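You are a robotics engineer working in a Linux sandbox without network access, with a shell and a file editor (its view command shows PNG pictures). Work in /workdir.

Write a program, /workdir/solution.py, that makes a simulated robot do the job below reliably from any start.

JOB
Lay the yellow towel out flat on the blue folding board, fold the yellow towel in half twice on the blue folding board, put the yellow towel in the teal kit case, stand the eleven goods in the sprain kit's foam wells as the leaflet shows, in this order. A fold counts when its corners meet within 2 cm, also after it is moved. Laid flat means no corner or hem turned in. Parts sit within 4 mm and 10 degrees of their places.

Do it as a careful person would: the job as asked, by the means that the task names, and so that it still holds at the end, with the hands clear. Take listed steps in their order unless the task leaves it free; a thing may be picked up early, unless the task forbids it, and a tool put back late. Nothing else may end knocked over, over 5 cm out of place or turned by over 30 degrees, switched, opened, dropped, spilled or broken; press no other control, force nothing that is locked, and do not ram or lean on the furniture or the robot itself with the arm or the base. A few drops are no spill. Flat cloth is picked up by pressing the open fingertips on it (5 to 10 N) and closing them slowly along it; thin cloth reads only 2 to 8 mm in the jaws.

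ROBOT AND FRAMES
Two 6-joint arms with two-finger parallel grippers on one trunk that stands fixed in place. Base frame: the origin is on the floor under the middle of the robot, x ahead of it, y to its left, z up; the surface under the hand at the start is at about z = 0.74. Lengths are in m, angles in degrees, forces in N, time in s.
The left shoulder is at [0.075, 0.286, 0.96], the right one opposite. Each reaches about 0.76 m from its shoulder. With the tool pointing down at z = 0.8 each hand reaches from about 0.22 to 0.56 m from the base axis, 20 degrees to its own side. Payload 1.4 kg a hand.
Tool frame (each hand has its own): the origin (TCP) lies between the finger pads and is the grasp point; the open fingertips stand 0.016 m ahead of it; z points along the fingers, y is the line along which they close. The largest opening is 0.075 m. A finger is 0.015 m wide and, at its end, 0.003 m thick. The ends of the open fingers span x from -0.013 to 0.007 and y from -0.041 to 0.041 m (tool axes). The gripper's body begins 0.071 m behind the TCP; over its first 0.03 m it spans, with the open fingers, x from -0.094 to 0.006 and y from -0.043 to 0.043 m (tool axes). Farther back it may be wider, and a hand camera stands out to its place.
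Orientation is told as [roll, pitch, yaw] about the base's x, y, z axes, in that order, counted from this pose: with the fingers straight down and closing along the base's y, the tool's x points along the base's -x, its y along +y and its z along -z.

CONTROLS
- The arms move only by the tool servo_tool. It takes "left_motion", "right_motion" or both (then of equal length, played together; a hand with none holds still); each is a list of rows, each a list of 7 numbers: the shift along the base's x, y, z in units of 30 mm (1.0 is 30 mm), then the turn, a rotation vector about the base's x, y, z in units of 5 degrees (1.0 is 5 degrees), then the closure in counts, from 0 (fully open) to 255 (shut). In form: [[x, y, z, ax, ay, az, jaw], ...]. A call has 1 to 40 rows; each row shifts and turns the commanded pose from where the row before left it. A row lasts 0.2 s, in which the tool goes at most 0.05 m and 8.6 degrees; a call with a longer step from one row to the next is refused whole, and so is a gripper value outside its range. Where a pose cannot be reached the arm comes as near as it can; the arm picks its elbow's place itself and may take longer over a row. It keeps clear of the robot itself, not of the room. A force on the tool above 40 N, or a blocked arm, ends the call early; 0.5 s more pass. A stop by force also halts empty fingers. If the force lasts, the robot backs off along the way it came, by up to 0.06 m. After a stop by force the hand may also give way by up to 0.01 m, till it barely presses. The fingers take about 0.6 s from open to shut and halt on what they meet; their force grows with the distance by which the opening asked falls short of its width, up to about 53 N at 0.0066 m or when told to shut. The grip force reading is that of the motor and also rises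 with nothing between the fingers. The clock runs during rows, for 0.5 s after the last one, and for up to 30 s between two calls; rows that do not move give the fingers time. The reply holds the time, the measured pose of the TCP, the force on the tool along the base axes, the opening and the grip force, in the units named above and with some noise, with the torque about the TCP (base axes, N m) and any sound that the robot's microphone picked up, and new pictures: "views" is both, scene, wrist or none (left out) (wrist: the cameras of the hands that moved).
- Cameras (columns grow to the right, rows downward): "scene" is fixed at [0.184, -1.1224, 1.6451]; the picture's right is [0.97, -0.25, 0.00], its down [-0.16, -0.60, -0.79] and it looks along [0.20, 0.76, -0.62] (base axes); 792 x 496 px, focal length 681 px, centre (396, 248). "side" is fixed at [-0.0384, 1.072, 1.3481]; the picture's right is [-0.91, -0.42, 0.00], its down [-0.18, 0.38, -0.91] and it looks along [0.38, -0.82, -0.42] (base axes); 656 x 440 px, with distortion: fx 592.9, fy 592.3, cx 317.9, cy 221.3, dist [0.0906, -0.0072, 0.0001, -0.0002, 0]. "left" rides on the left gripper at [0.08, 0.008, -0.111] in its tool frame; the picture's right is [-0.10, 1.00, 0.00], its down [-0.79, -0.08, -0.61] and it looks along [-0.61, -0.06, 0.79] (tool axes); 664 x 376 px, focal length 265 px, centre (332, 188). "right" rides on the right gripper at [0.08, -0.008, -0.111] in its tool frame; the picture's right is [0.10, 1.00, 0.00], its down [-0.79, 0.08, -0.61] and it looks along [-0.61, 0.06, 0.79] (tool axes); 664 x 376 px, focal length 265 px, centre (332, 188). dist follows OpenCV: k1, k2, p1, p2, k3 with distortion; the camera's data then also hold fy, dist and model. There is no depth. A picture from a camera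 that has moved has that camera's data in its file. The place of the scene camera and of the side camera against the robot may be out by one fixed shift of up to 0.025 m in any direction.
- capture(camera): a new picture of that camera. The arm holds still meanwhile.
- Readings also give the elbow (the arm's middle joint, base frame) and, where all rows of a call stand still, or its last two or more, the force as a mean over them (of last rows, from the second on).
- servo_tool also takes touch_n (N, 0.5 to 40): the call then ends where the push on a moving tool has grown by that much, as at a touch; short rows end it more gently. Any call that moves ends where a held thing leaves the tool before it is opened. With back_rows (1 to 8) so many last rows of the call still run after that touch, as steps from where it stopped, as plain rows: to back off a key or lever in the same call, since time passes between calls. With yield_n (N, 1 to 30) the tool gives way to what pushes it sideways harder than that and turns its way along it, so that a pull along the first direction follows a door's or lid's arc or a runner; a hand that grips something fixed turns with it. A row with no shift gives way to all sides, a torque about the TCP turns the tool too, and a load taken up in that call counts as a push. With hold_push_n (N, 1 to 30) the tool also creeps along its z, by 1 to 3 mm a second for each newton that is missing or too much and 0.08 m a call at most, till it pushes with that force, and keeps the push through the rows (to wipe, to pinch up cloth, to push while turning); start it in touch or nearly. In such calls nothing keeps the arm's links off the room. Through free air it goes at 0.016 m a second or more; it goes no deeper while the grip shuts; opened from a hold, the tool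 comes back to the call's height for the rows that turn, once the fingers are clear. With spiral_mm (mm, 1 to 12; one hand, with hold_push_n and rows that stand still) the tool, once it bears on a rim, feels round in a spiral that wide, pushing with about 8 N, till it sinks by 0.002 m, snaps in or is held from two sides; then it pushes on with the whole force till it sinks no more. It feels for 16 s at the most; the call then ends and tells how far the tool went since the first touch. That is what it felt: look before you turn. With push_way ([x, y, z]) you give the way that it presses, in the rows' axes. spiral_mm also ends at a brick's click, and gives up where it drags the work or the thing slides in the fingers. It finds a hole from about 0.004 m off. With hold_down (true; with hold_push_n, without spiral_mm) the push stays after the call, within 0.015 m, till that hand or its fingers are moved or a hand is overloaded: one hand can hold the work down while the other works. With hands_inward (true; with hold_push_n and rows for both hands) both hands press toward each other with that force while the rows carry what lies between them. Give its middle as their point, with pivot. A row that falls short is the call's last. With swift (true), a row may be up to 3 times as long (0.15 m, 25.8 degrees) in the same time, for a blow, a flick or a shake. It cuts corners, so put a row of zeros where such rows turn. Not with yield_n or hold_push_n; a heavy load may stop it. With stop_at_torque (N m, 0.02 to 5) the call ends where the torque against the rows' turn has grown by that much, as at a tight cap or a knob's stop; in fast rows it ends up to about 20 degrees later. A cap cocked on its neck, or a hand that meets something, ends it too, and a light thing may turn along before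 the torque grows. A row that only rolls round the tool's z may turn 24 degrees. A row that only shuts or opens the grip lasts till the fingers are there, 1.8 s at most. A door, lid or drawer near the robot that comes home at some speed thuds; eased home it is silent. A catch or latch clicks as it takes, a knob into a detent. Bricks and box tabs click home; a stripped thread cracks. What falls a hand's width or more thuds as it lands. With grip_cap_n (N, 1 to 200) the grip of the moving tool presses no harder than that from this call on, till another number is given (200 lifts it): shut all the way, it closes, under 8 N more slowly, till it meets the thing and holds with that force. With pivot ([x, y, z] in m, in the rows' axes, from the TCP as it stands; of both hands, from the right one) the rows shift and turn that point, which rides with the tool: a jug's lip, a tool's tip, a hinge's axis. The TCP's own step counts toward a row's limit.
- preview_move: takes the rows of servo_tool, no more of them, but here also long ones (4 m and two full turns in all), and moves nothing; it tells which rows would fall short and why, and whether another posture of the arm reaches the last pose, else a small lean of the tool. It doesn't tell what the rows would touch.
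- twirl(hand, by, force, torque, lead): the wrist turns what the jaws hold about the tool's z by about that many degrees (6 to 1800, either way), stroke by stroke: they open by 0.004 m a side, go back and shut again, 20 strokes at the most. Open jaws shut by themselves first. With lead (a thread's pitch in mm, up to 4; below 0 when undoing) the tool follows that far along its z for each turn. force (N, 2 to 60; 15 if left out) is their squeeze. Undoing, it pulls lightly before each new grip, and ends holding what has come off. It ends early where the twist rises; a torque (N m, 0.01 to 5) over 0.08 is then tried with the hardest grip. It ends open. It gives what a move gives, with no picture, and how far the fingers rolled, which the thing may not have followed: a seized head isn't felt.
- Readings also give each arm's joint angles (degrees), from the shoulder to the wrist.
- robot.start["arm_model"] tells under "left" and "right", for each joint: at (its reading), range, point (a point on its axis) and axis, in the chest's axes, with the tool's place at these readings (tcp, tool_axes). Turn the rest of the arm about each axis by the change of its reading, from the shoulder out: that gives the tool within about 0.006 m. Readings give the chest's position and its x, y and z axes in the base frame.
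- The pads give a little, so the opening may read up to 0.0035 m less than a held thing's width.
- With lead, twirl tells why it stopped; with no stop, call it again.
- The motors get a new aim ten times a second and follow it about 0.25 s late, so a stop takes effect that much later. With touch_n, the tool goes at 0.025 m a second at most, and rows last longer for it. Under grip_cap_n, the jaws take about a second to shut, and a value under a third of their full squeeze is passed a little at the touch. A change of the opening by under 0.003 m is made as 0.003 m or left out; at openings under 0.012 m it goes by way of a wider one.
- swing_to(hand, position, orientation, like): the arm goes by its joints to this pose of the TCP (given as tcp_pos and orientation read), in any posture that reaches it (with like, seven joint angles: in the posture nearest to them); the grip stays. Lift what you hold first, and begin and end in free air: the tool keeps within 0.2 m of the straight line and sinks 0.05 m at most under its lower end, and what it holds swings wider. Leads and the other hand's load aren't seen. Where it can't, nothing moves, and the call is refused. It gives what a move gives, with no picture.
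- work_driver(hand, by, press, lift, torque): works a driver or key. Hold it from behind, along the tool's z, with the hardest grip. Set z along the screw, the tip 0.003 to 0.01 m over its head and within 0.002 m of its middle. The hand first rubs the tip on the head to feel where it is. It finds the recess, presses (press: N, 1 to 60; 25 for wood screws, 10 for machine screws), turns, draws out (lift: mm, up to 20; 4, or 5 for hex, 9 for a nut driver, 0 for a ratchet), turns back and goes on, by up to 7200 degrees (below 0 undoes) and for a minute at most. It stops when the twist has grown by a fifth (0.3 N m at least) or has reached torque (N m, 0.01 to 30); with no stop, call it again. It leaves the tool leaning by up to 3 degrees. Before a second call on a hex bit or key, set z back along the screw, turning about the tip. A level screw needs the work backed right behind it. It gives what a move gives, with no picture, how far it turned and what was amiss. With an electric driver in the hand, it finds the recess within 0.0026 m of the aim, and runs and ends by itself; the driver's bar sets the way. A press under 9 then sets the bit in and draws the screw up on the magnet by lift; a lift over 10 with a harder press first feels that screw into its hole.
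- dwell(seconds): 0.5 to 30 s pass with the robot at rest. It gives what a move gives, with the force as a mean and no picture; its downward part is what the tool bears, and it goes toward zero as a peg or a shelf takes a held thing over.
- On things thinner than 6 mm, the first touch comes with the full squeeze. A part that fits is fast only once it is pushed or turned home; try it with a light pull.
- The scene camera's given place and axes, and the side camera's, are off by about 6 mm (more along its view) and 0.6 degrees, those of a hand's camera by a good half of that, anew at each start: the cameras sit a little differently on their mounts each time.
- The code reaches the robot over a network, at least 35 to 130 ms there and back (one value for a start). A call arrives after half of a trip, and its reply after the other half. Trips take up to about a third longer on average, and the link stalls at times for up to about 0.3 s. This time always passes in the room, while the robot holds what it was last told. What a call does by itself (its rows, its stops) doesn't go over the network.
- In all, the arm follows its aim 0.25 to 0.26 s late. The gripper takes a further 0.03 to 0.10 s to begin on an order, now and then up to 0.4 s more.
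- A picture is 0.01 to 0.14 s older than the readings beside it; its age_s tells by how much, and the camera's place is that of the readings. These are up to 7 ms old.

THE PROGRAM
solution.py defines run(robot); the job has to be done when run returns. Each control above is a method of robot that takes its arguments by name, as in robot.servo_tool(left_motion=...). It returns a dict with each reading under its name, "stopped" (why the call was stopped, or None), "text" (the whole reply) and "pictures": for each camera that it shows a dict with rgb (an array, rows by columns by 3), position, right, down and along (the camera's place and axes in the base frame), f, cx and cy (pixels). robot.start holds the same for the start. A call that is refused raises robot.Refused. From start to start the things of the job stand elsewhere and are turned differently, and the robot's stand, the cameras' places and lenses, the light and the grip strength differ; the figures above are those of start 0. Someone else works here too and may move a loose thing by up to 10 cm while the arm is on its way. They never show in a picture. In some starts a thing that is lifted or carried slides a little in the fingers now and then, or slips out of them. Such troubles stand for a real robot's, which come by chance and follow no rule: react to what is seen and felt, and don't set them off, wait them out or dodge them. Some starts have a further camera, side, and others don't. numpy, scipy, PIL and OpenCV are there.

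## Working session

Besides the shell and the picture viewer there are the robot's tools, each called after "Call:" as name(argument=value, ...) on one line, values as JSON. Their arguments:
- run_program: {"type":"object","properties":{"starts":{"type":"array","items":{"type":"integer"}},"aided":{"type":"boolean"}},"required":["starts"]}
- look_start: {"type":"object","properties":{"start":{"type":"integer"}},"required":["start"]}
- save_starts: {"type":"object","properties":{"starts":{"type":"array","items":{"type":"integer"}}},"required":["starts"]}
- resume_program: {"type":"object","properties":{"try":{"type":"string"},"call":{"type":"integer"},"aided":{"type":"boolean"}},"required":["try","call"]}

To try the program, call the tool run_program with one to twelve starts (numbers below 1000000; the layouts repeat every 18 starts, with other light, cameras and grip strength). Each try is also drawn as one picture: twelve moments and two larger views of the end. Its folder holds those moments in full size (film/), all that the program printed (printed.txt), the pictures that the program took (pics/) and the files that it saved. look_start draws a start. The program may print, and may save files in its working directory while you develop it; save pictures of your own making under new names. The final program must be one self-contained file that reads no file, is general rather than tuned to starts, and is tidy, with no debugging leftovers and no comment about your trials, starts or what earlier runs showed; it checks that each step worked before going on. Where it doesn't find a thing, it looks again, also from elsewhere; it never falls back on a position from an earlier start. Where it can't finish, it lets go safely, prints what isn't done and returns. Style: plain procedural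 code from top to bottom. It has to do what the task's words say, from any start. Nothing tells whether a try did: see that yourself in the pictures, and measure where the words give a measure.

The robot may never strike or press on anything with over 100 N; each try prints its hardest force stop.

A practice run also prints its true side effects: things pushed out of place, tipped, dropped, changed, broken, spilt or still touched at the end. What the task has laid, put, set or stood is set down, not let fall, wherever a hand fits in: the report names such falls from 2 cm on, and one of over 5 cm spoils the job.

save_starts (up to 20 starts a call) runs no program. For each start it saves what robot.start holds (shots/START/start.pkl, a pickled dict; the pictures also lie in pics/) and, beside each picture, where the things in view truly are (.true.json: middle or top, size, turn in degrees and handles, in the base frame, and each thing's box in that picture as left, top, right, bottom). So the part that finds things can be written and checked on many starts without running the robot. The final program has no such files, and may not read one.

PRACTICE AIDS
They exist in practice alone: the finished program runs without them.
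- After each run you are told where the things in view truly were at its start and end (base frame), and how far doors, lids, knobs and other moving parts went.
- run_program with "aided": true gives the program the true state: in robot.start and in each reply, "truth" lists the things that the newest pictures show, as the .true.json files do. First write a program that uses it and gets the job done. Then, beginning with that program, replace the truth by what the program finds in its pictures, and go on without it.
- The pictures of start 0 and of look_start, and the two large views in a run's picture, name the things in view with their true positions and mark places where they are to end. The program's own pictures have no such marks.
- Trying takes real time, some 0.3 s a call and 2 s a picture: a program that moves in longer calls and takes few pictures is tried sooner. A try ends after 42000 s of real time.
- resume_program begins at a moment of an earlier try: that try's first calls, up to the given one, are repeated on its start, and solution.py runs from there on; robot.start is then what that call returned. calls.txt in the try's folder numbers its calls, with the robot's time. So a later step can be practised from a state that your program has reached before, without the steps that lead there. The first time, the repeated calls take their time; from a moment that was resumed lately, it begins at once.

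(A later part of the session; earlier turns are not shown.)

Call:
run_program(starts=[0,1,2,3,4,5,6,7,8,9,10,11], aided=true)

```text
start 0: the program ran to its end; ended at 72 s after 31 calls; force stops 0; side effects: sprain towel is still touched; picture: runs/005_start0/film.png
truly, at the start (base frame, m): yellow towel middle [0.484, 0.161, 0.764], its own corners [[0.491, 0.249, 0.749], [0.431, 0.143, 0.748], [0.468, 0.025, 0.749], [0.57, 0.229, 0.75]], 35% lying open; blue folding board top [0.455, 0.2, 0.746], turned -90.0 degrees; teal kit case top [0.385, -0.151, 0.744], turned -89.0 degrees; teal kit case middle [0.447, -0.149, 0.752], turned -89.0 degrees; beige crepe bandage middle [0.335, -0.411, 0.765], turned -124.0 degrees; beige crepe bandage middle [0.637, -0.318, 0.765], turned -33.0 degrees; blue spray can middle [0.465, -0.419, 0.785], turned 43.0 degrees; green balm jar middle [0.61, -0.478, 0.76], turned 62.0 degrees; white strapping roll middle [0.647, -0.413, 0.752], turned 93.0 degrees; white strapping roll middle [0.44, -0.511, 0.752], turned 53.0 degrees; red plaster box middle [0.462, -0.343, 0.767], turned -37.0 degrees; pink saline vial middle [0.474, -0.294, 0.766], turned -7.0 degrees; pink saline vial middle [0.349, -0.358, 0.766], turned -178.0 degrees; pink saline vial middle [0.577, -0.366, 0.766], turned 151.0 degrees; pink saline vial middle [0.313, -0.471, 0.766], turned 5.0 degrees
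truly, at the end (base frame, m): yellow towel middle [0.336, 0.124, 0.76], its own corners [[0.289, -0.011, 0.785], [0.406, 0.201, 0.749], [0.297, 0.307, 0.749], [0.323, 0.06, 0.751]], 39% lying open; blue folding board top [0.455, 0.2, 0.746], turned -90.0 degrees; teal kit case top [0.385, -0.151, 0.744], turned -89.0 degrees; teal kit case middle [0.447, -0.149, 0.752], turned -89.0 degrees; beige crepe bandage middle [0.335, -0.411, 0.765], turned -124.0 degrees; beige crepe bandage middle [0.637, -0.318, 0.765], turned -33.0 degrees; blue spray can middle [0.465, -0.419, 0.785], turned 43.0 degrees; green balm jar middle [0.61, -0.478, 0.76], turned 62.0 degrees; white strapping roll middle [0.647, -0.413, 0.752], turned 93.0 degrees; white strapping roll middle [0.44, -0.511, 0.752], turned 53.0 degrees; red plaster box middle [0.462, -0.343, 0.767], turned -37.0 degrees; pink saline vial middle [0.474, -0.294, 0.766], turned -7.0 degrees; pink saline vial middle [0.349, -0.358, 0.766], turned -178.0 degrees; pink saline vial middle [0.577, -0.366, 0.766], turned 151.0 degrees; pink saline vial middle [0.313, -0.471, 0.766], turned 5.0 degrees
   call 18 stopped: stopped in row 10 (right hand): the held thing left the tool; the commanded pose is now the measured one

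start 1: the program ran to its end; ended at 114 s after 42 calls; force stops 0; side effects: sprain towel is still touched; picture: runs/005_start1/film.png
truly, at the start (base frame, m): yellow towel middle [0.399, 0.265, 0.766], its own corners [[0.364, 0.347, 0.749], [0.363, 0.227, 0.75], [0.472, 0.271, 0.754], [0.417, 0.357, 0.749]], 38% lying open; blue folding board top [0.405, 0.25, 0.746], turned -90.0 degrees; teal kit case top [0.328, -0.118, 0.744], turned -83.0 degrees; teal kit case middle [0.39, -0.111, 0.752], turned -83.0 degrees; beige crepe bandage middle [0.376, -0.329, 0.765], turned 164.0 degrees; beige crepe bandage middle [0.446, -0.394, 0.765], turned -107.0 degrees; blue spray can middle [0.242, -0.299, 0.785], turned 178.0 degrees; green balm jar middle [0.326, -0.433, 0.76], turned 59.0 degrees; white strapping roll middle [0.495, -0.287, 0.752], turned 64.0 degrees; white strapping roll middle [0.246, -0.373, 0.752], turned -144.0 degrees; red plaster box middle [0.629, -0.352, 0.767], turned 67.0 degrees; pink saline vial middle [0.619, -0.125, 0.766], turned -108.0 degrees; pink saline vial middle [0.704, -0.347, 0.766], turned -109.0 degrees; pink saline vial middle [0.548, -0.377, 0.766], turned 77.0 degrees; pink saline vial middle [0.604, -0.246, 0.766], turned -39.0 degrees
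truly, at the end (base frame, m): yellow towel middle [0.346, 0.141, 0.755], its own corners [[0.333, -0.022, 0.766], [0.293, 0.039, 0.767], [0.318, 0.261, 0.749], [0.51, 0.176, 0.749]], 58% lying open; blue folding board top [0.405, 0.25, 0.746], turned -90.0 degrees; teal kit case top [0.328, -0.118, 0.744], turned -83.0 degrees; teal kit case middle [0.39, -0.111, 0.752], turned -83.0 degrees; beige crepe bandage middle [0.376, -0.329, 0.765], turned 164.0 degrees; beige crepe bandage middle [0.446, -0.394, 0.765], turned -107.0 degrees; blue spray can middle [0.242, -0.299, 0.785], turned 178.0 degrees; green balm jar middle [0.326, -0.433, 0.76], turned 59.0 degrees; white strapping roll middle [0.495, -0.287, 0.752], turned 64.0 degrees; white strapping roll middle [0.246, -0.373, 0.752], turned -144.0 degrees; red plaster box middle [0.629, -0.352, 0.767], turned 67.0 degrees; pink saline vial middle [0.619, -0.125, 0.766], turned -108.0 degrees; pink saline vial middle [0.704, -0.347, 0.766], turned -109.0 degrees; pink saline vial middle [0.548, -0.377, 0.766], turned 77.0 degrees; pink saline vial middle [0.604, -0.246, 0.766], turned -39.0 degrees; leaflet middle [0.759, -0.077, 0.873], turned -88.0 degrees

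start 2: the program ran to its end; ended at 21 s after 10 calls; force stops 0; side effects: none; picture: runs/005_start2/film.png
truly, at the start (base frame, m): yellow towel middle [0.408, 0.326, 0.767], its own corners [[0.359, 0.409, 0.749], [0.38, 0.289, 0.749], [0.486, 0.227, 0.749], [0.434, 0.409, 0.749]], 35% lying open; blue folding board top [0.455, 0.35, 0.746], turned -90.0 degrees; teal kit case top [0.376, 0.015, 0.744], turned -95.0 degrees; teal kit case middle [0.439, 0.009, 0.752], turned -95.0 degrees; beige crepe bandage middle [0.456, -0.177, 0.765], turned 105.0 degrees; beige crepe bandage middle [0.367, -0.161, 0.765], turned -7.0 degrees; blue spray can middle [0.51, -0.264, 0.785], turned -132.0 degrees; green balm jar middle [0.635, -0.343, 0.76], turned 33.0 degrees; white strapping roll middle [0.593, -0.239, 0.752], turned 39.0 degrees; white strapping roll middle [0.457, -0.386, 0.752], turned 90.0 degrees; red plaster box middle [0.597, -0.166, 0.767], turned 72.0 degrees; pink saline vial middle [0.264, -0.191, 0.766], turned 137.0 degrees; pink saline vial middle [0.38, -0.24, 0.766], turned 103.0 degrees; pink saline vial middle [0.313, -0.164, 0.766], turned 104.0 degrees; pink saline vial middle [0.417, -0.301, 0.766], turned 24.0 degrees
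truly, at the end (base frame, m): yellow towel middle [0.409, 0.326, 0.767], its own corners [[0.359, 0.409, 0.749], [0.38, 0.289, 0.749], [0.495, 0.228, 0.749], [0.435, 0.408, 0.749]], 36% lying open; blue folding board top [0.455, 0.35, 0.746], turned -90.0 degrees; teal kit case top [0.376, 0.015, 0.744], turned -95.0 degrees; teal kit case middle [0.439, 0.009, 0.752], turned -95.0 degrees; beige crepe bandage middle [0.456, -0.177, 0.765], turned 105.0 degrees; beige crepe bandage middle [0.367, -0.161, 0.765], turned -7.0 degrees; blue spray can middle [0.51, -0.264, 0.785], turned -132.0 degrees; green balm jar middle [0.635, -0.343, 0.76], turned 33.0 degrees; white strapping roll middle [0.593, -0.239, 0.752], turned 39.0 degrees; white strapping roll middle [0.457, -0.386, 0.752], turned 90.0 degrees; red plaster box middle [0.597, -0.166, 0.767], turned 72.0 degrees; pink saline vial middle [0.264, -0.191, 0.766], turned 137.0 degrees; pink saline vial middle [0.38, -0.24, 0.766], turned 103.0 degrees; pink saline vial middle [0.313, -0.164, 0.766], turned 104.0 degrees; pink saline vial middle [0.417, -0.301, 0.766], turned 24.0 degrees; leaflet middle [0.765, 0.099, 0.873], turned -87.0 degrees

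start 3: the program ran to its end; ended at 55 s after 23 calls; force stops 0; side effects: sprain towel is still touched; picture: runs/005_start3/film.png
truly, at the start (base frame, m): yellow towel middle [0.337, 0.341, 0.763], its own corners [[0.314, 0.432, 0.749], [0.291, 0.312, 0.748], [0.392, 0.185, 0.749], [0.41, 0.408, 0.749]], 43% lying open; blue folding board top [0.355, 0.35, 0.746], turned -90.0 degrees; teal kit case top [0.257, 0.024, 0.744], turned -89.0 degrees; teal kit case middle [0.319, 0.025, 0.752], turned -89.0 degrees; beige crepe bandage middle [0.177, -0.277, 0.765], turned 18.0 degrees; beige crepe bandage middle [0.466, -0.339, 0.765], turned 82.0 degrees; blue spray can middle [0.368, -0.284, 0.785], turned -136.0 degrees; green balm jar middle [0.306, -0.375, 0.76], turned -137.0 degrees; white strapping roll middle [0.456, -0.27, 0.752], turned 60.0 degrees; white strapping roll middle [0.324, -0.145, 0.752], turned 154.0 degrees; red plaster box middle [0.433, -0.204, 0.767], turned -81.0 degrees; pink saline vial middle [0.319, -0.212, 0.766], turned 92.0 degrees; pink saline vial middle [0.515, -0.24, 0.766], turned 150.0 degrees; pink saline vial middle [0.556, -0.28, 0.766], turned -105.0 degrees; pink saline vial middle [0.399, -0.372, 0.766], turned -7.0 degrees
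truly, at the end (base frame, m): yellow towel middle [0.327, 0.42, 0.757], its own corners [[0.328, 0.267, 0.766], [0.41, 0.355, 0.753], [0.371, 0.611, 0.764], [0.408, 0.345, 0.749]], 42% lying open; blue folding board top [0.355, 0.35, 0.746], turned -90.0 degrees; teal kit case top [0.257, 0.024, 0.744], turned -89.0 degrees; teal kit case middle [0.319, 0.025, 0.752], turned -89.0 degrees; beige crepe bandage middle [0.177, -0.277, 0.765], turned 18.0 degrees; beige crepe bandage middle [0.466, -0.339, 0.765], turned 82.0 degrees; blue spray can middle [0.368, -0.284, 0.785], turned -136.0 degrees; green balm jar middle [0.306, -0.375, 0.76], turned -137.0 degrees; white strapping roll middle [0.456, -0.27, 0.752], turned 60.0 degrees; white strapping roll middle [0.324, -0.145, 0.752], turned 154.0 degrees; red plaster box middle [0.433, -0.204, 0.767], turned -81.0 degrees; pink saline vial middle [0.319, -0.212, 0.766], turned 92.0 degrees; pink saline vial middle [0.515, -0.24, 0.766], turned 150.0 degrees; pink saline vial middle [0.556, -0.28, 0.766], turned -105.0 degrees; pink saline vial middle [0.399, -0.372, 0.766], turned -7.0 degrees

start 4: the program ran to its end; ended at 114 s after 41 calls; force stops 0; side effects: none; picture: runs/005_start4/film.png
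truly, at the start (base frame, m): yellow towel middle [0.395, 0.272, 0.763], its own corners [[0.387, 0.357, 0.749], [0.334, 0.247, 0.749], [0.462, 0.127, 0.749], [0.454, 0.323, 0.749]], 46% lying open; blue folding board top [0.405, 0.25, 0.746], turned -90.0 degrees; teal kit case top [0.306, -0.077, 0.744], turned -92.0 degrees; teal kit case middle [0.369, -0.079, 0.752], turned -92.0 degrees; beige crepe bandage middle [0.325, -0.295, 0.765], turned 122.0 degrees; beige crepe bandage middle [0.508, -0.339, 0.765], turned -109.0 degrees; blue spray can middle [0.382, -0.46, 0.785], turned -139.0 degrees; green balm jar middle [0.579, -0.245, 0.76], turned 69.0 degrees; white strapping roll middle [0.578, -0.456, 0.752], turned -117.0 degrees; white strapping roll middle [0.403, -0.375, 0.752], turned 60.0 degrees; red plaster box middle [0.239, -0.337, 0.767], turned 135.0 degrees; pink saline vial middle [0.337, -0.406, 0.766], turned 150.0 degrees; pink saline vial middle [0.277, -0.49, 0.766], turned -40.0 degrees; pink saline vial middle [0.662, -0.318, 0.766], turned 133.0 degrees; pink saline vial middle [0.643, -0.359, 0.766], turned 125.0 degrees
truly, at the end (base frame, m): yellow towel middle [0.414, 0.189, 0.749], its own corners [[0.265, 0.054, 0.753], [0.285, 0.343, 0.749], [0.553, 0.33, 0.752], [0.54, 0.031, 0.748]], 99% lying open; blue folding board top [0.405, 0.25, 0.746], turned -90.0 degrees; teal kit case top [0.306, -0.077, 0.744], turned -92.0 degrees; teal kit case middle [0.369, -0.079, 0.752], turned -92.0 degrees; beige crepe bandage middle [0.325, -0.295, 0.765], turned 122.0 degrees; beige crepe bandage middle [0.508, -0.339, 0.765], turned -109.0 degrees; blue spray can middle [0.382, -0.46, 0.785], turned -139.0 degrees; green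 balm jar middle [0.579, -0.245, 0.76], turned 69.0 degrees; white strapping roll middle [0.578, -0.456, 0.752], turned -117.0 degrees; white strapping roll middle [0.403, -0.375, 0.752], turned 60.0 degrees; red plaster box middle [0.239, -0.337, 0.767], turned 135.0 degrees; pink saline vial middle [0.337, -0.406, 0.766], turned 150.0 degrees; pink saline vial middle [0.277, -0.49, 0.766], turned -40.0 degrees; pink saline vial middle [0.662, -0.318, 0.766], turned 133.0 degrees; pink saline vial middle [0.643, -0.359, 0.766], turned 125.0 degrees

start 5: the program ran to its end; ended at 142 s after 54 calls; force stops 0; side effects: none; picture: runs/005_start5/film.png
truly, at the start (base frame, m): yellow towel middle [0.378, 0.231, 0.763], its own corners [[0.373, 0.321, 0.749], [0.329, 0.204, 0.749], [0.368, 0.112, 0.772], [0.458, 0.285, 0.749]], 34% lying open; blue folding board top [0.405, 0.2, 0.746], turned -90.0 degrees; teal kit case top [0.312, -0.127, 0.744], turned -90.0 degrees; teal kit case middle [0.375, -0.127, 0.752], turned -90.0 degrees; beige crepe bandage middle [0.223, -0.321, 0.765], turned 98.0 degrees; beige crepe bandage middle [0.442, -0.366, 0.765], turned -90.0 degrees; blue spray can middle [0.548, -0.344, 0.785], turned -57.0 degrees; green balm jar middle [0.308, -0.521, 0.76], turned 176.0 degrees; white strapping roll middle [0.318, -0.329, 0.752], turned -147.0 degrees; white strapping roll middle [0.393, -0.298, 0.752], turned -165.0 degrees; red plaster box middle [0.549, -0.423, 0.767], turned -6.0 degrees; pink saline vial middle [0.255, -0.459, 0.766], turned -81.0 degrees; pink saline vial middle [0.497, -0.354, 0.766], turned 143.0 degrees; pink saline vial middle [0.583, -0.271, 0.766], turned -25.0 degrees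; pink saline vial middle [0.632, -0.263, 0.766], turned 38.0 degrees
truly, at the end (base frame, m): yellow towel middle [0.377, 0.113, 0.754], its own corners [[0.285, 0.003, 0.749], [0.477, -0.041, 0.761], [0.485, 0.22, 0.749], [0.251, 0.253, 0.768]], 77% lying open; blue folding board top [0.405, 0.2, 0.746], turned -90.0 degrees; teal kit case top [0.312, -0.127, 0.744], turned -90.0 degrees; teal kit case middle [0.375, -0.127, 0.752], turned -90.0 degrees; beige crepe bandage middle [0.223, -0.321, 0.765], turned 98.0 degrees; beige crepe bandage middle [0.442, -0.366, 0.765], turned -90.0 degrees; blue spray can middle [0.548, -0.344, 0.785], turned -57.0 degrees; green balm jar middle [0.308, -0.521, 0.76], turned 176.0 degrees; white strapping roll middle [0.318, -0.329, 0.752], turned -147.0 degrees; white strapping roll middle [0.393, -0.298, 0.752], turned -165.0 degrees; red plaster box middle [0.549, -0.423, 0.767], turned -6.0 degrees; pink saline vial middle [0.255, -0.459, 0.766], turned -81.0 degrees; pink saline vial middle [0.497, -0.354, 0.766], turned 143.0 degrees; pink saline vial middle [0.583, -0.271, 0.766], turned -25.0 degrees; pink saline vial middle [0.632, -0.263, 0.766], turned 38.0 degrees

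start 6: the program ran to its end; ended at 119 s after 44 calls; force stops 0; side effects: none; picture: runs/005_start6/film.png
truly, at the start (base frame, m): yellow towel middle [0.496, 0.319, 0.767], its own corners [[0.468, 0.394, 0.749], [0.47, 0.284, 0.749], [0.556, 0.2, 0.796], [0.539, 0.406, 0.749]], 37% lying open; blue folding board top [0.455, 0.3, 0.746], turned -90.0 degrees; teal kit case top [0.424, -0.032, 0.744], turned -90.0 degrees; teal kit case middle [0.487, -0.032, 0.752], turned -90.0 degrees; beige crepe bandage middle [0.486, -0.387, 0.765], turned 67.0 degrees; beige crepe bandage middle [0.61, -0.195, 0.765], turned -18.0 degrees; blue spray can middle [0.571, -0.401, 0.785], turned -25.0 degrees; green balm jar middle [0.379, -0.392, 0.76], turned 169.0 degrees; white strapping roll middle [0.435, -0.207, 0.752], turned -123.0 degrees; white strapping roll middle [0.338, -0.23, 0.752], turned -73.0 degrees; red plaster box middle [0.603, -0.313, 0.767], turned 149.0 degrees; pink saline vial middle [0.314, -0.359, 0.766], turned 30.0 degrees; pink saline vial middle [0.506, -0.25, 0.766], turned -140.0 degrees; pink saline vial middle [0.53, -0.301, 0.766], turned -74.0 degrees; pink saline vial middle [0.427, -0.281, 0.766], turned 111.0 degrees
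truly, at the end (base frame, m): yellow towel middle [0.366, 0.222, 0.753], its own corners [[0.275, 0.103, 0.753], [0.425, 0.159, 0.749], [0.534, 0.325, 0.749], [0.252, 0.367, 0.775]], 79% lying open; blue folding board top [0.455, 0.3, 0.746], turned -90.0 degrees; teal kit case top [0.424, -0.032, 0.744], turned -90.0 degrees; teal kit case middle [0.487, -0.032, 0.752], turned -90.0 degrees; beige crepe bandage middle [0.486, -0.387, 0.765], turned 67.0 degrees; beige crepe bandage middle [0.61, -0.195, 0.765], turned -18.0 degrees; blue spray can middle [0.571, -0.401, 0.785], turned -25.0 degrees; green balm jar middle [0.379, -0.392, 0.76], turned 169.0 degrees; white strapping roll middle [0.435, -0.207, 0.752], turned -123.0 degrees; white strapping roll middle [0.338, -0.23, 0.752], turned -73.0 degrees; red plaster box middle [0.603, -0.313, 0.767], turned 149.0 degrees; pink saline vial middle [0.314, -0.359, 0.766], turned 30.0 degrees; pink saline vial middle [0.506, -0.25, 0.766], turned -140.0 degrees; pink saline vial middle [0.53, -0.301, 0.766], turned -74.0 degrees; pink saline vial middle [0.427, -0.281, 0.766], turned 111.0 degrees

start 7: the program ran to its end; ended at 55 s after 21 calls; force stops 0; side effects: sprain towel is still touched; picture: runs/005_start7/film.png
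truly, at the start (base frame, m): yellow towel middle [0.38, 0.325, 0.766], its own corners [[0.336, 0.399, 0.749], [0.36, 0.285, 0.748], [0.507, 0.227, 0.749], [0.407, 0.406, 0.749]], 41% lying open; blue folding board top [0.355, 0.35, 0.746], turned -90.0 degrees; teal kit case top [0.284, 0.028, 0.744], turned -90.0 degrees; teal kit case middle [0.347, 0.028, 0.752], turned -90.0 degrees; beige crepe bandage middle [0.25, -0.212, 0.765], turned -116.0 degrees; beige crepe bandage middle [0.402, -0.32, 0.765], turned -118.0 degrees; blue spray can middle [0.465, -0.296, 0.785], turned 175.0 degrees; green balm jar middle [0.314, -0.315, 0.76], turned 150.0 degrees; white strapping roll middle [0.436, -0.15, 0.752], turned 137.0 degrees; white strapping roll middle [0.214, -0.31, 0.752], turned -73.0 degrees; red plaster box middle [0.566, -0.17, 0.767], turned 71.0 degrees; pink saline vial middle [0.294, -0.134, 0.766], turned 149.0 degrees; pink saline vial middle [0.59, -0.059, 0.766], turned -1.0 degrees; pink saline vial middle [0.511, -0.291, 0.766], turned 131.0 degrees; pink saline vial middle [0.512, -0.169, 0.766], turned -13.0 degrees
truly, at the end (base frame, m): yellow towel middle [0.341, 0.409, 0.757], its own corners [[0.393, 0.258, 0.755], [0.352, 0.324, 0.765], [0.395, 0.585, 0.762], [0.366, 0.327, 0.761]], 36% lying open; blue folding board top [0.355, 0.35, 0.746], turned -90.0 degrees; teal kit case top [0.284, 0.028, 0.744], turned -90.0 degrees; teal kit case middle [0.347, 0.028, 0.752], turned -90.0 degrees; beige crepe bandage middle [0.25, -0.212, 0.765], turned -116.0 degrees; beige crepe bandage middle [0.402, -0.32, 0.765], turned -118.0 degrees; blue spray can middle [0.465, -0.296, 0.785], turned 175.0 degrees; green balm jar middle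 [0.314, -0.315, 0.76], turned 150.0 degrees; white strapping roll middle [0.436, -0.15, 0.752], turned 137.0 degrees; white strapping roll middle [0.214, -0.31, 0.752], turned -73.0 degrees; red plaster box middle [0.566, -0.17, 0.767], turned 71.0 degrees; pink saline vial middle [0.294, -0.134, 0.766], turned 149.0 degrees; pink saline vial middle [0.59, -0.059, 0.766], turned -1.0 degrees; pink saline vial middle [0.511, -0.291, 0.766], turned 131.0 degrees; pink saline vial middle [0.512, -0.169, 0.766], turned -13.0 degrees; leaflet middle [0.73, -0.006, 0.873], turned -91.0 degrees

start 8: the program ran to its end; ended at 77 s after 34 calls; force stops 0; side effects: sprain towel is still touched; picture: runs/005_start8/film.png
truly, at the start (base frame, m): yellow towel middle [0.353, 0.254, 0.764], its own corners [[0.352, 0.348, 0.749], [0.3, 0.232, 0.749], [0.345, 0.116, 0.749], [0.429, 0.313, 0.749]], 34% lying open; blue folding board top [0.355, 0.25, 0.746], turned -90.0 degrees; teal kit case top [0.275, -0.091, 0.744], turned -89.0 degrees; teal kit case middle [0.337, -0.09, 0.752], turned -89.0 degrees; beige crepe bandage middle [0.226, -0.282, 0.765], turned -110.0 degrees; beige crepe bandage middle [0.297, -0.349, 0.765], turned -16.0 degrees; blue spray can middle [0.568, -0.32, 0.785], turned -39.0 degrees; green balm jar middle [0.461, -0.493, 0.76], turned 81.0 degrees; white strapping roll middle [0.334, -0.453, 0.752], turned 60.0 degrees; white strapping roll middle [0.401, -0.396, 0.752], turned 0.0 degrees; red plaster box middle [0.465, -0.293, 0.767], turned 28.0 degrees; pink saline vial middle [0.318, -0.246, 0.766], turned -135.0 degrees; pink saline vial middle [0.4, -0.255, 0.766], turned 14.0 degrees; pink saline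 vial middle [0.528, -0.235, 0.766], turned 1.0 degrees; pink saline vial middle [0.25, -0.485, 0.766], turned 96.0 degrees
truly, at the end (base frame, m): yellow towel middle [0.468, 0.106, 0.825], its own corners [[0.469, 0.061, 0.969], [0.512, 0.113, 0.749], [0.424, 0.253, 0.752], [0.539, 0.089, 0.76]], 17% lying open; blue folding board top [0.355, 0.25, 0.746], turned -90.0 degrees; teal kit case top [0.275, -0.091, 0.744], turned -89.0 degrees; teal kit case middle [0.337, -0.09, 0.752], turned -89.0 degrees; beige crepe bandage middle [0.226, -0.282, 0.765], turned -110.0 degrees; beige crepe bandage middle [0.297, -0.349, 0.765], turned -16.0 degrees; blue spray can middle [0.568, -0.32, 0.785], turned -39.0 degrees; green balm jar middle [0.461, -0.493, 0.76], turned 81.0 degrees; white strapping roll middle [0.334, -0.453, 0.752], turned 60.0 degrees; white strapping roll middle [0.401, -0.396, 0.752], turned 0.0 degrees; red plaster box middle [0.465, -0.293, 0.767], turned 28.0 degrees; pink saline vial middle [0.318, -0.246, 0.766], turned -135.0 degrees; pink saline vial middle [0.4, -0.255, 0.766], turned 14.0 degrees; pink saline vial middle [0.528, -0.235, 0.766], turned 1.0 degrees; pink saline vial middle [0.25, -0.485, 0.766], turned 96.0 degrees; leaflet middle [0.719, -0.147, 0.873], turned -86.0 degrees
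   call 34 stopped: stopped in row 12 (left hand): the held thing left the tool; the commanded pose is now the measured one

start 9: the program ran to its end; ended at 73 s after 27 calls; force stops 0; side effects: sprain towel is still touched; picture: runs/005_start9/film.png
truly, at the start (base frame, m): yellow towel middle [0.484, 0.253, 0.764], its own corners [[0.482, 0.336, 0.749], [0.431, 0.223, 0.749], [0.489, 0.122, 0.753], [0.547, 0.31, 0.749]], 35% lying open; blue folding board top [0.455, 0.3, 0.746], turned -90.0 degrees; teal kit case top [0.365, -0.081, 0.744], turned -89.0 degrees; teal kit case middle [0.427, -0.08, 0.752], turned -89.0 degrees; beige crepe bandage middle [0.284, -0.276, 0.765], turned -137.0 degrees; beige crepe bandage middle [0.505, -0.276, 0.765], turned -102.0 degrees; blue spray can middle [0.667, -0.255, 0.785], turned 173.0 degrees; green balm jar middle [0.397, -0.31, 0.76], turned 124.0 degrees; white strapping roll middle [0.585, -0.31, 0.752], turned 12.0 degrees; white strapping roll middle [0.593, -0.402, 0.752], turned 104.0 degrees; red plaster box middle [0.724, -0.347, 0.767], turned -92.0 degrees; pink saline vial middle [0.688, -0.06, 0.766], turned -113.0 degrees; pink saline vial middle [0.564, -0.257, 0.766], turned 85.0 degrees; pink saline vial middle [0.656, -0.126, 0.766], turned 51.0 degrees; pink saline vial middle [0.526, -0.397, 0.766], turned -16.0 degrees
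truly, at the end (base frame, m): yellow towel middle [0.36, 0.319, 0.896], its own corners [[0.339, 0.276, 1.022], [0.354, 0.307, 0.794], [0.35, 0.39, 0.749], [0.385, 0.268, 0.859]], 17% lying open; blue folding board top [0.455, 0.3, 0.746], turned -90.0 degrees; teal kit case top [0.365, -0.081, 0.744], turned -89.0 degrees; teal kit case middle [0.427, -0.08, 0.752], turned -89.0 degrees; beige crepe bandage middle [0.284, -0.276, 0.765], turned -137.0 degrees; beige crepe bandage middle [0.505, -0.276, 0.765], turned -102.0 degrees; blue spray can middle [0.667, -0.255, 0.785], turned 173.0 degrees; green balm jar middle [0.397, -0.31, 0.76], turned 124.0 degrees; white strapping roll middle [0.585, -0.31, 0.752], turned 12.0 degrees; white strapping roll middle [0.593, -0.402, 0.752], turned 104.0 degrees; red plaster box middle [0.724, -0.347, 0.767], turned -92.0 degrees; pink saline vial middle [0.688, -0.06, 0.766], turned -113.0 degrees; pink saline vial middle [0.564, -0.257, 0.766], turned 85.0 degrees; pink saline vial middle [0.656, -0.126, 0.766], turned 51.0 degrees; pink saline vial middle [0.526, -0.397, 0.766], turned -16.0 degrees
   call 25 stopped: stopped in row 13 (right hand): the arm was blocked; the commanded pose is now the measured one

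start 10: the program ran to its end; ended at 85 s after 30 calls; force stops 0; side effects: sprain towel is still touched; picture: runs/005_start10/film.png
truly, at the start (base frame, m): yellow towel middle [0.434, 0.375, 0.764], its own corners [[0.446, 0.458, 0.749], [0.378, 0.359, 0.748], [0.427, 0.231, 0.765], [0.513, 0.412, 0.75]], 40% lying open; blue folding board top [0.455, 0.35, 0.746], turned -90.0 degrees; teal kit case top [0.391, 0.009, 0.744], turned -92.0 degrees; teal kit case middle [0.453, 0.007, 0.752], turned -92.0 degrees; beige crepe bandage middle [0.329, -0.176, 0.765], turned -111.0 degrees; beige crepe bandage middle [0.737, -0.314, 0.765], turned -101.0 degrees; blue spray can middle [0.495, -0.386, 0.785], turned 24.0 degrees; green balm jar middle [0.537, -0.314, 0.76], turned -156.0 degrees; white strapping roll middle [0.42, -0.219, 0.752], turned -122.0 degrees; white strapping roll middle [0.343, -0.346, 0.752], turned 118.0 degrees; red plaster box middle [0.573, -0.155, 0.767], turned -109.0 degrees; pink saline vial middle [0.486, -0.174, 0.766], turned -161.0 degrees; pink saline vial middle [0.58, -0.253, 0.766], turned -77.0 degrees; pink saline vial middle [0.398, -0.281, 0.766], turned -13.0 degrees; pink saline vial middle [0.597, -0.301, 0.766], turned 36.0 degrees
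truly, at the end (base frame, m): yellow towel middle [0.34, 0.306, 0.753], its own corners [[0.292, 0.123, 0.777], [0.492, 0.316, 0.749], [0.308, 0.511, 0.749], [0.435, 0.285, 0.749]], 55% lying open; blue folding board top [0.455, 0.35, 0.746], turned -90.0 degrees; teal kit case top [0.391, 0.009, 0.744], turned -92.0 degrees; teal kit case middle [0.453, 0.007, 0.752], turned -92.0 degrees; beige crepe bandage middle [0.329, -0.176, 0.765], turned -111.0 degrees; beige crepe bandage middle [0.737, -0.314, 0.765], turned -101.0 degrees; blue spray can middle [0.495, -0.386, 0.785], turned 24.0 degrees; green balm jar middle [0.537, -0.314, 0.76], turned -156.0 degrees; white strapping roll middle [0.42, -0.219, 0.752], turned -122.0 degrees; white strapping roll middle [0.343, -0.346, 0.752], turned 118.0 degrees; red plaster box middle [0.573, -0.155, 0.767], turned -109.0 degrees; pink saline vial middle [0.486, -0.174, 0.766], turned -161.0 degrees; pink saline vial middle [0.58, -0.253, 0.766], turned -77.0 degrees; pink saline vial middle [0.398, -0.281, 0.766], turned -13.0 degrees; pink saline vial middle [0.597, -0.301, 0.766], turned 36.0 degrees
   call 30 stopped: stopped in row 4 (left hand): the held thing left the tool; the commanded pose is now the measured one

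start 11: the program ran to its end; ended at 72 s after 32 calls; force stops 0; side effects: sprain towel is still touched; picture: runs/005_start11/film.png
truly, at the start (base frame, m): yellow towel middle [0.378, 0.362, 0.763], its own corners [[0.383, 0.45, 0.749], [0.322, 0.344, 0.748], [0.375, 0.213, 0.773], [0.442, 0.389, 0.749]], 41% lying open; blue folding board top [0.355, 0.3, 0.746], turned -90.0 degrees; teal kit case top [0.261, -0.03, 0.744], turned -92.0 degrees; teal kit case middle [0.324, -0.032, 0.752], turned -92.0 degrees; beige crepe bandage middle [0.218, -0.318, 0.765], turned 152.0 degrees; beige crepe bandage middle [0.558, -0.207, 0.765], turned -103.0 degrees; blue spray can middle [0.54, -0.282, 0.785], turned -133.0 degrees; green balm jar middle [0.22, -0.401, 0.76], turned -111.0 degrees; white strapping roll middle [0.323, -0.216, 0.752], turned 178.0 degrees; white strapping roll middle [0.356, -0.347, 0.752], turned 10.0 degrees; red plaster box middle [0.404, -0.249, 0.767], turned 78.0 degrees; pink saline vial middle [0.274, -0.325, 0.766], turned 89.0 degrees; pink saline vial middle [0.556, -0.356, 0.766], turned -94.0 degrees; pink saline vial middle [0.424, -0.206, 0.766], turned 92.0 degrees; pink saline vial middle [0.482, -0.22, 0.766], turned 152.0 degrees
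truly, at the end (base frame, m): yellow towel middle [0.331, 0.361, 0.93], its own corners [[0.316, 0.32, 1.056], [0.301, 0.357, 0.845], [0.342, 0.409, 0.749], [0.309, 0.337, 0.881]], 14% lying open; blue folding board top [0.355, 0.3, 0.746], turned -90.0 degrees; teal kit case top [0.261, -0.03, 0.744], turned -92.0 degrees; teal kit case middle [0.324, -0.032, 0.752], turned -92.0 degrees; beige crepe bandage middle [0.218, -0.318, 0.765], turned 152.0 degrees; beige crepe bandage middle [0.558, -0.207, 0.765], turned -103.0 degrees; blue spray can middle [0.54, -0.282, 0.785], turned -133.0 degrees; green balm jar middle [0.22, -0.401, 0.76], turned -111.0 degrees; white strapping roll middle [0.323, -0.216, 0.752], turned 178.0 degrees; white strapping roll middle [0.356, -0.347, 0.752], turned 10.0 degrees; red plaster box middle [0.404, -0.249, 0.767], turned 78.0 degrees; pink saline vial middle [0.274, -0.325, 0.766], turned 89.0 degrees; pink saline vial middle [0.556, -0.356, 0.766], turned -94.0 degrees; pink saline vial middle [0.424, -0.206, 0.766], turned 92.0 degrees; pink saline vial middle [0.482, -0.22, 0.766], turned 152.0 degrees; leaflet middle [0.73, 0.003, 0.873], turned -91.0 degrees
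```

```bash
cd /workdir && cat > maps.py <<'E'
import sys,glob,cv2,numpy as np,os
run=sys.argv[1];sc=float(sys.argv[2]);cols=int(sys.argv[3]);ims=[]
if os.path.exists('tmp/a.png'): os.remove('tmp/a.png')
for s in sys.argv[4:]:
    s,_,sel=s.partition(':')
    for f in sorted(glob.glob(f'runs/{run}_start{s}/m*.png'))[slice(*[int(x) if x else None for x in sel.split(':')]) if sel else slice(None)]:
        ims.append(cv2.resize(cv2.resize(cv2.imread(f),(308,308)),None,fx=sc,fy=sc,interpolation=cv2.INTER_AREA))
ims+=[ims[0]*0]*(-len(ims)%cols)
cv2.imwrite('tmp/a.png',np.vstack([np.hstack(ims[i:i+cols]) for i in range(0,len(ims),cols)]))
E
for s in 4 5 6 0 1 2 8 9 10 11; do echo "== $s"; grep -v '^  File\|^    \|Traceback\|^left_\|^right_\|^clock\|^$' runs/005_start$s/dev.txt | sed 's/array//g; s/\. /  /g' | cut -c1-190 | grep -v '^heap' | head -14; done | cut -c1-150; python3 maps.py 005 1 5 4 5 6 10 1
```

```text
== 4
variant 0 0.03 0.035 [ 0.405  0.246 -0    ]
   P [('left', ([211., 152.,  31., 165.]), 0.0046)]
tail call 12 t 34.9 real 408 open [0.0044, 0.075] area 0.53 (0.38, [[0.338, 0.126, 0.749], [0.385, 0.249, 0.755], [0.39, 0.435, 0.769], [0.393, 0.222,
   C [('left', ([338., 212.,  37., 239.]), 0.0044), ('right', ([ 34., 106., 283.,  90.]), 0.0046)]
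span 0.30449888241169554
   tri [('left', ([336., 210.,  36., 236.]), 0.0044), ('right', ([ 32., 150., 278., 140.]), 0.0046)]
apex call 24 t 65.1 real 747 open [0.0404, 0.0046] area 0.44 (0.36, [[0.274, 0.026, 0.776], [0.376, 0.172, 0.754], [0.301, 0.422, 0.761], [0.387, 0.14
   B [('left', ([167.,  15., 243.,  48.]), 0.0023), ('right', ([ 33., 142., 359., 128.]), 0.0046)]
span 0.13555492021221768
   sheet [('left', ([220.,  16., 262., 347.]), 0.0023), ('right', ([ 31., 190., 356., 249.]), 0.0046)]
flat call 41 t 113.7 real 1073 open [0.0404, 0.0406] area 1.32 (0.99, [[0.265, 0.054, 0.753], [0.285, 0.343, 0.749], [0.553, 0.33, 0.752], [0.54, 0.03
== 5
variant 1 0.018 0.03 [0.4   0.201 0.012]
   P [('left', ([201., 123.,  44., 148.]), 0.0039)]
tail call 14 t 36.9 real 440 open [0.0039, 0.0749] area 0.56 (0.39, [[0.35, 0.12, 0.749], [0.396, 0.18, 0.775], [0.394, 0.375, 0.777], [0.267, 0.242, 
   C [('left', ([287., 232.,  50., 192.]), 0.0039), ('right', ([ 23.,  48., 236., 138.]), 0.0068)]
tail2 call 26 t 69.4 real 828 open [0.0398, 0.0065] area 0.71 (0.5, [[0.323, -0.143, 0.795], [0.293, 0.021, 0.749], [0.355, 0.23, 0.749], [0.293, 0.08
   A [('left', ([330., 169.,  49., 111.]), 0.0034), ('right', ([ 19., 165., 363., 219.]), 0.0065)]
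span 0.31724832492343147
   tri [('left', ([337., 179.,  47., 280.]), 0.0031), ('right', ([ 21., 188., 360., 217.]), 0.0065)]
apex call 38 t 97.6 real 1087 open [0.0403, 0.0065] area 0.34 (0.54, [[0.281, -0.005, 0.758], [0.375, 0.177, 0.749], [0.31, 0.371, 0.749], [0.473, 0.1
   B [('left', ([223., 103., 287.,  10.]), 0.0023), ('right', ([ 20., 188., 359., 213.]), 0.0065)]
span 0.20860978967716232
   sheet [('left', ([226., 345., 205.,  14.]), 0.0023), ('right', ([ 19., 205., 276., 213.]), 0.0065)]
flat call 54 t 142.2 real 1391 open [0.0398, 0.0403] area 1.09 (0.77, [[0.285, 0.003, 0.749], [0.477, -0.041, 0.761], [0.485, 0.22, 0.749], [0.251, 0.
== 6
variant 0 0.022 0.045 [ 0.458  0.3   -0.014]
   P [('left', ([218., 144.,  17., 195.]), 0.005)]
tail call 14 t 45.0 real 518 open [0.0044, 0.075] area 0.68 (0.5, [[0.336, 0.184, 0.749], [0.402, 0.283, 0.759], [0.373, 0.503, 0.761], [0.34, 0.388, 
   C [('left', ([338., 238.,  21., 138.]), 0.0044), ('right', ([ 35.,  84., 285., 171.]), 0.0042)]
span 0.3028172674719413
   tri [('left', ([338., 239.,  17., 233.]), 0.0044), ('right', ([ 26.,  99., 296., 244.]), 0.0042)]
apex call 26 t 77.9 real 845 open [0.0405, 0.0042] area 0.51 (0.47, [[0.288, 0.076, 0.764], [0.349, 0.181, 0.76], [0.323, 0.445, 0.776], [0.471, 0.265
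   B [('left', ([242., 127., 204.,  22.]), 0.0036), ('right', ([ 27.,  96., 341., 234.]), 0.0042)]
span 0.22154163906550037
   sheet [('left', ([238., 232., 243.,  29.]), 0.0034), ('right', ([ 30., 141., 313., 195.]), 0.0042)]
flat call 44 t 118.8 real 1159 open [0.0399, 0.0397] area 1.06 (0.79, [[0.275, 0.103, 0.753], [0.425, 0.159, 0.749], [0.534, 0.325, 0.749], [0.252, 0.
== 0
variant 0 0.022 0.045 [0.455 0.199 0.006]
   P [('left', ([202., 106.,  22., 200.]), 0.0061)]
tail call 14 t 37.3 real 478 open [0.0059, 0.075] area 0.56 (0.38, [[0.45, 0.104, 0.749], [0.331, 0.223, 0.75], [0.355, 0.414, 0.76], [0.335, 0.136, 0
   C [('left', ([295., 191.,  24., 268.]), 0.0059), ('right', ([ 30., 140., 285.,  92.]), 0.0072)]
span 0.26729736961101613
   tri [('left', ([293., 143.,  23., 225.]), 0.0057), ('right', ([ 24., 225., 292.,  65.]), 0.0047)]
apex call 26 t 66.4 real 795 open [0.0399, 0.0047] area 0.37 (0.39, [[0.289, -0.012, 0.785], [0.406, 0.201, 0.749], [0.297, 0.307, 0.749], [0.323, 0.0
AssertionError
None clock: 72.4
ri
== 1
variant 1 0.03 0.035 [0.405 0.249 0.002]
   P [('left', ([184., 143.,  56., 154.]), 0.0042)]
tail call 12 t 34.5 real 449 open [0.0042, 0.0749] area 0.60 (0.41, [[0.361, 0.223, 0.749], [0.334, 0.198, 0.772], [0.365, 0.449, 0.748], [0.48, 0.299
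   C [('left', ([217., 245.,  26., 198.]), 0.0042), ('right', ([ 40.,  17., 220., 168.]), 0.0045)]
tail2 call 24 t 71.2 real 942 open [0.0397, 0.0042] area 0.42 (0.36, [[0.23, -0.074, 0.77], [0.329, -0.104, 0.787], [0.301, 0.111, 0.749], [0.391, 0.0
   A [('left', ([190., 228.,  39., 139.]), 0.0035), ('right', ([ 96.,  19., 208., 185.]), 0.0042)]
span 0.20989395431799882
   tri [('left', ([299., 230.,  34., 236.]), 0.0035), ('right', ([ 95.,  20., 202., 250.]), 0.0042)]
apex call 37 t 103.1 real 1241 open [0.04, 0.0042] area 0.75 (0.58, [[0.331, -0.027, 0.765], [0.294, 0.038, 0.767], [0.311, 0.26, 0.749], [0.502, 0.18
AssertionError
None clock: 114.3
== 2
variant 0 0.018 0.03 [0.457 0.346 0.004]
AssertionError
None clock: 21.3
== 8
variant 0 0.018 0.03 [ 0.356  0.246 -0.004]
   P [('left', ([220., 119.,  17., 200.]), 0.0034)]
tail call 15 t 34.1 real 418 open [0.0029, 0.0749] area 0.55 (0.43, [[0.334, 0.077, 0.749], [0.355, 0.283, 0.749], [0.348, 0.466, 0.77], [0.32, 0.264,
   C [('left', ([370., 173.,  16., 197.]), 0.0029), ('right', ([ 19., 180., 361., 161.]), 0.0036)]
span 0.35167211520908404
   tri [('left', ([373., 225.,  17., 260.]), 0.0029), ('right', ([ 19., 252., 369., 246.]), 0.0034)]
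apex call 27 t 59.8 real 719 open [0.0396, 0.0034] area 0.60 (0.48, [[0.285, 0.037, 0.768], [0.444, 0.253, 0.749], [0.28, 0.426, 0.753], [0.466, 0.225
   B [('left', ([256.,  31., 274.,   5.]), 0.0014), ('right', ([ 19., 250., 371., 241.]), 0.0034)]
span 0.24074508454552157
AssertionError
stopped in row 12 (left hand): the held thing left the tool; the commanded pose is now the measured one clock: 76.6
righ
== 9
variant 1 0.022 0.045 [ 0.455  0.295 -0    ]
   P [('left', ([200., 105.,  25., 173.]), 0.007)]
tail call 15 t 40.2 real 537 open [0.0031, 0.075] area 0.60 (0.41, [[0.416, 0.205, 0.749], [0.303, 0.388, 0.757], [0.358, 0.521, 0.773], [0.324, 0.24,
   C [('left', ([292., 142.,  24., 272.]), 0.0031), ('right', ([ 25., 202., 290., 115.]), 0.0084)]
tail2 call 27 t 72.9 real 875 open [0.0403, 0.0081] area 1.13 (0.17, [[0.339, 0.276, 1.022], [0.354, 0.307, 0.794], [0.35, 0.39, 0.749], [0.385, 0.269
AssertionError
None clock: 72.9
== 10
variant 0 0.03 0.035 [0.452 0.348 0.005]
   P [('left', ([205., 129.,  33., 166.]), 0.0034)]
tail call 13 t 37.4 real 469 open [0.003, 0.075] area 0.75 (0.51, [[0.455, 0.198, 0.752], [0.328, 0.312, 0.754], [0.36, 0.579, 0.769], [0.321, 0.354, 
   C [('left', ([353., 246.,  26., 213.]), 0.003), ('right', ([ 43., 144., 352., 181.]), 0.004)]
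span 0.3263012008420767
   tri [('left', ([363., 258.,  26., 248.]), 0.003), ('right', ([ 38., 255., 353., 197.]), 0.0038)]
apex call 25 t 67.9 real 811 open [0.0398, 0.0038] area 0.60 (0.55, [[0.293, 0.122, 0.777], [0.485, 0.324, 0.749], [0.283, 0.512, 0.759], [0.437, 0.29
AssertionError
stopped in row 4 (left hand): the held thing left the tool; the commanded pose is now the measured one clock: 84.9
== 11
variant 1 0.018 0.03 [ 0.36   0.297 -0.008]
   P [('left', ([217., 135.,  32., 160.]), 0.0039)]
tail call 15 t 39.1 real 469 open [0.0037, 0.075] area 0.72 (0.53, [[0.451, 0.149, 0.749], [0.3, 0.267, 0.758], [0.352, 0.524, 0.761], [0.307, 0.293, 
   C [('left', ([364., 247.,  21., 221.]), 0.0037), ('right', ([ 27., 180., 364., 189.]), 0.0083)]
tail2 call 27 t 65.5 real 759 open [0.0398, 0.0069] area 0.91 (0.14, [[0.316, 0.319, 1.054], [0.3, 0.36, 0.844], [0.341, 0.41, 0.749], [0.312, 0.337, 
AssertionError
None clock: 72.4
```

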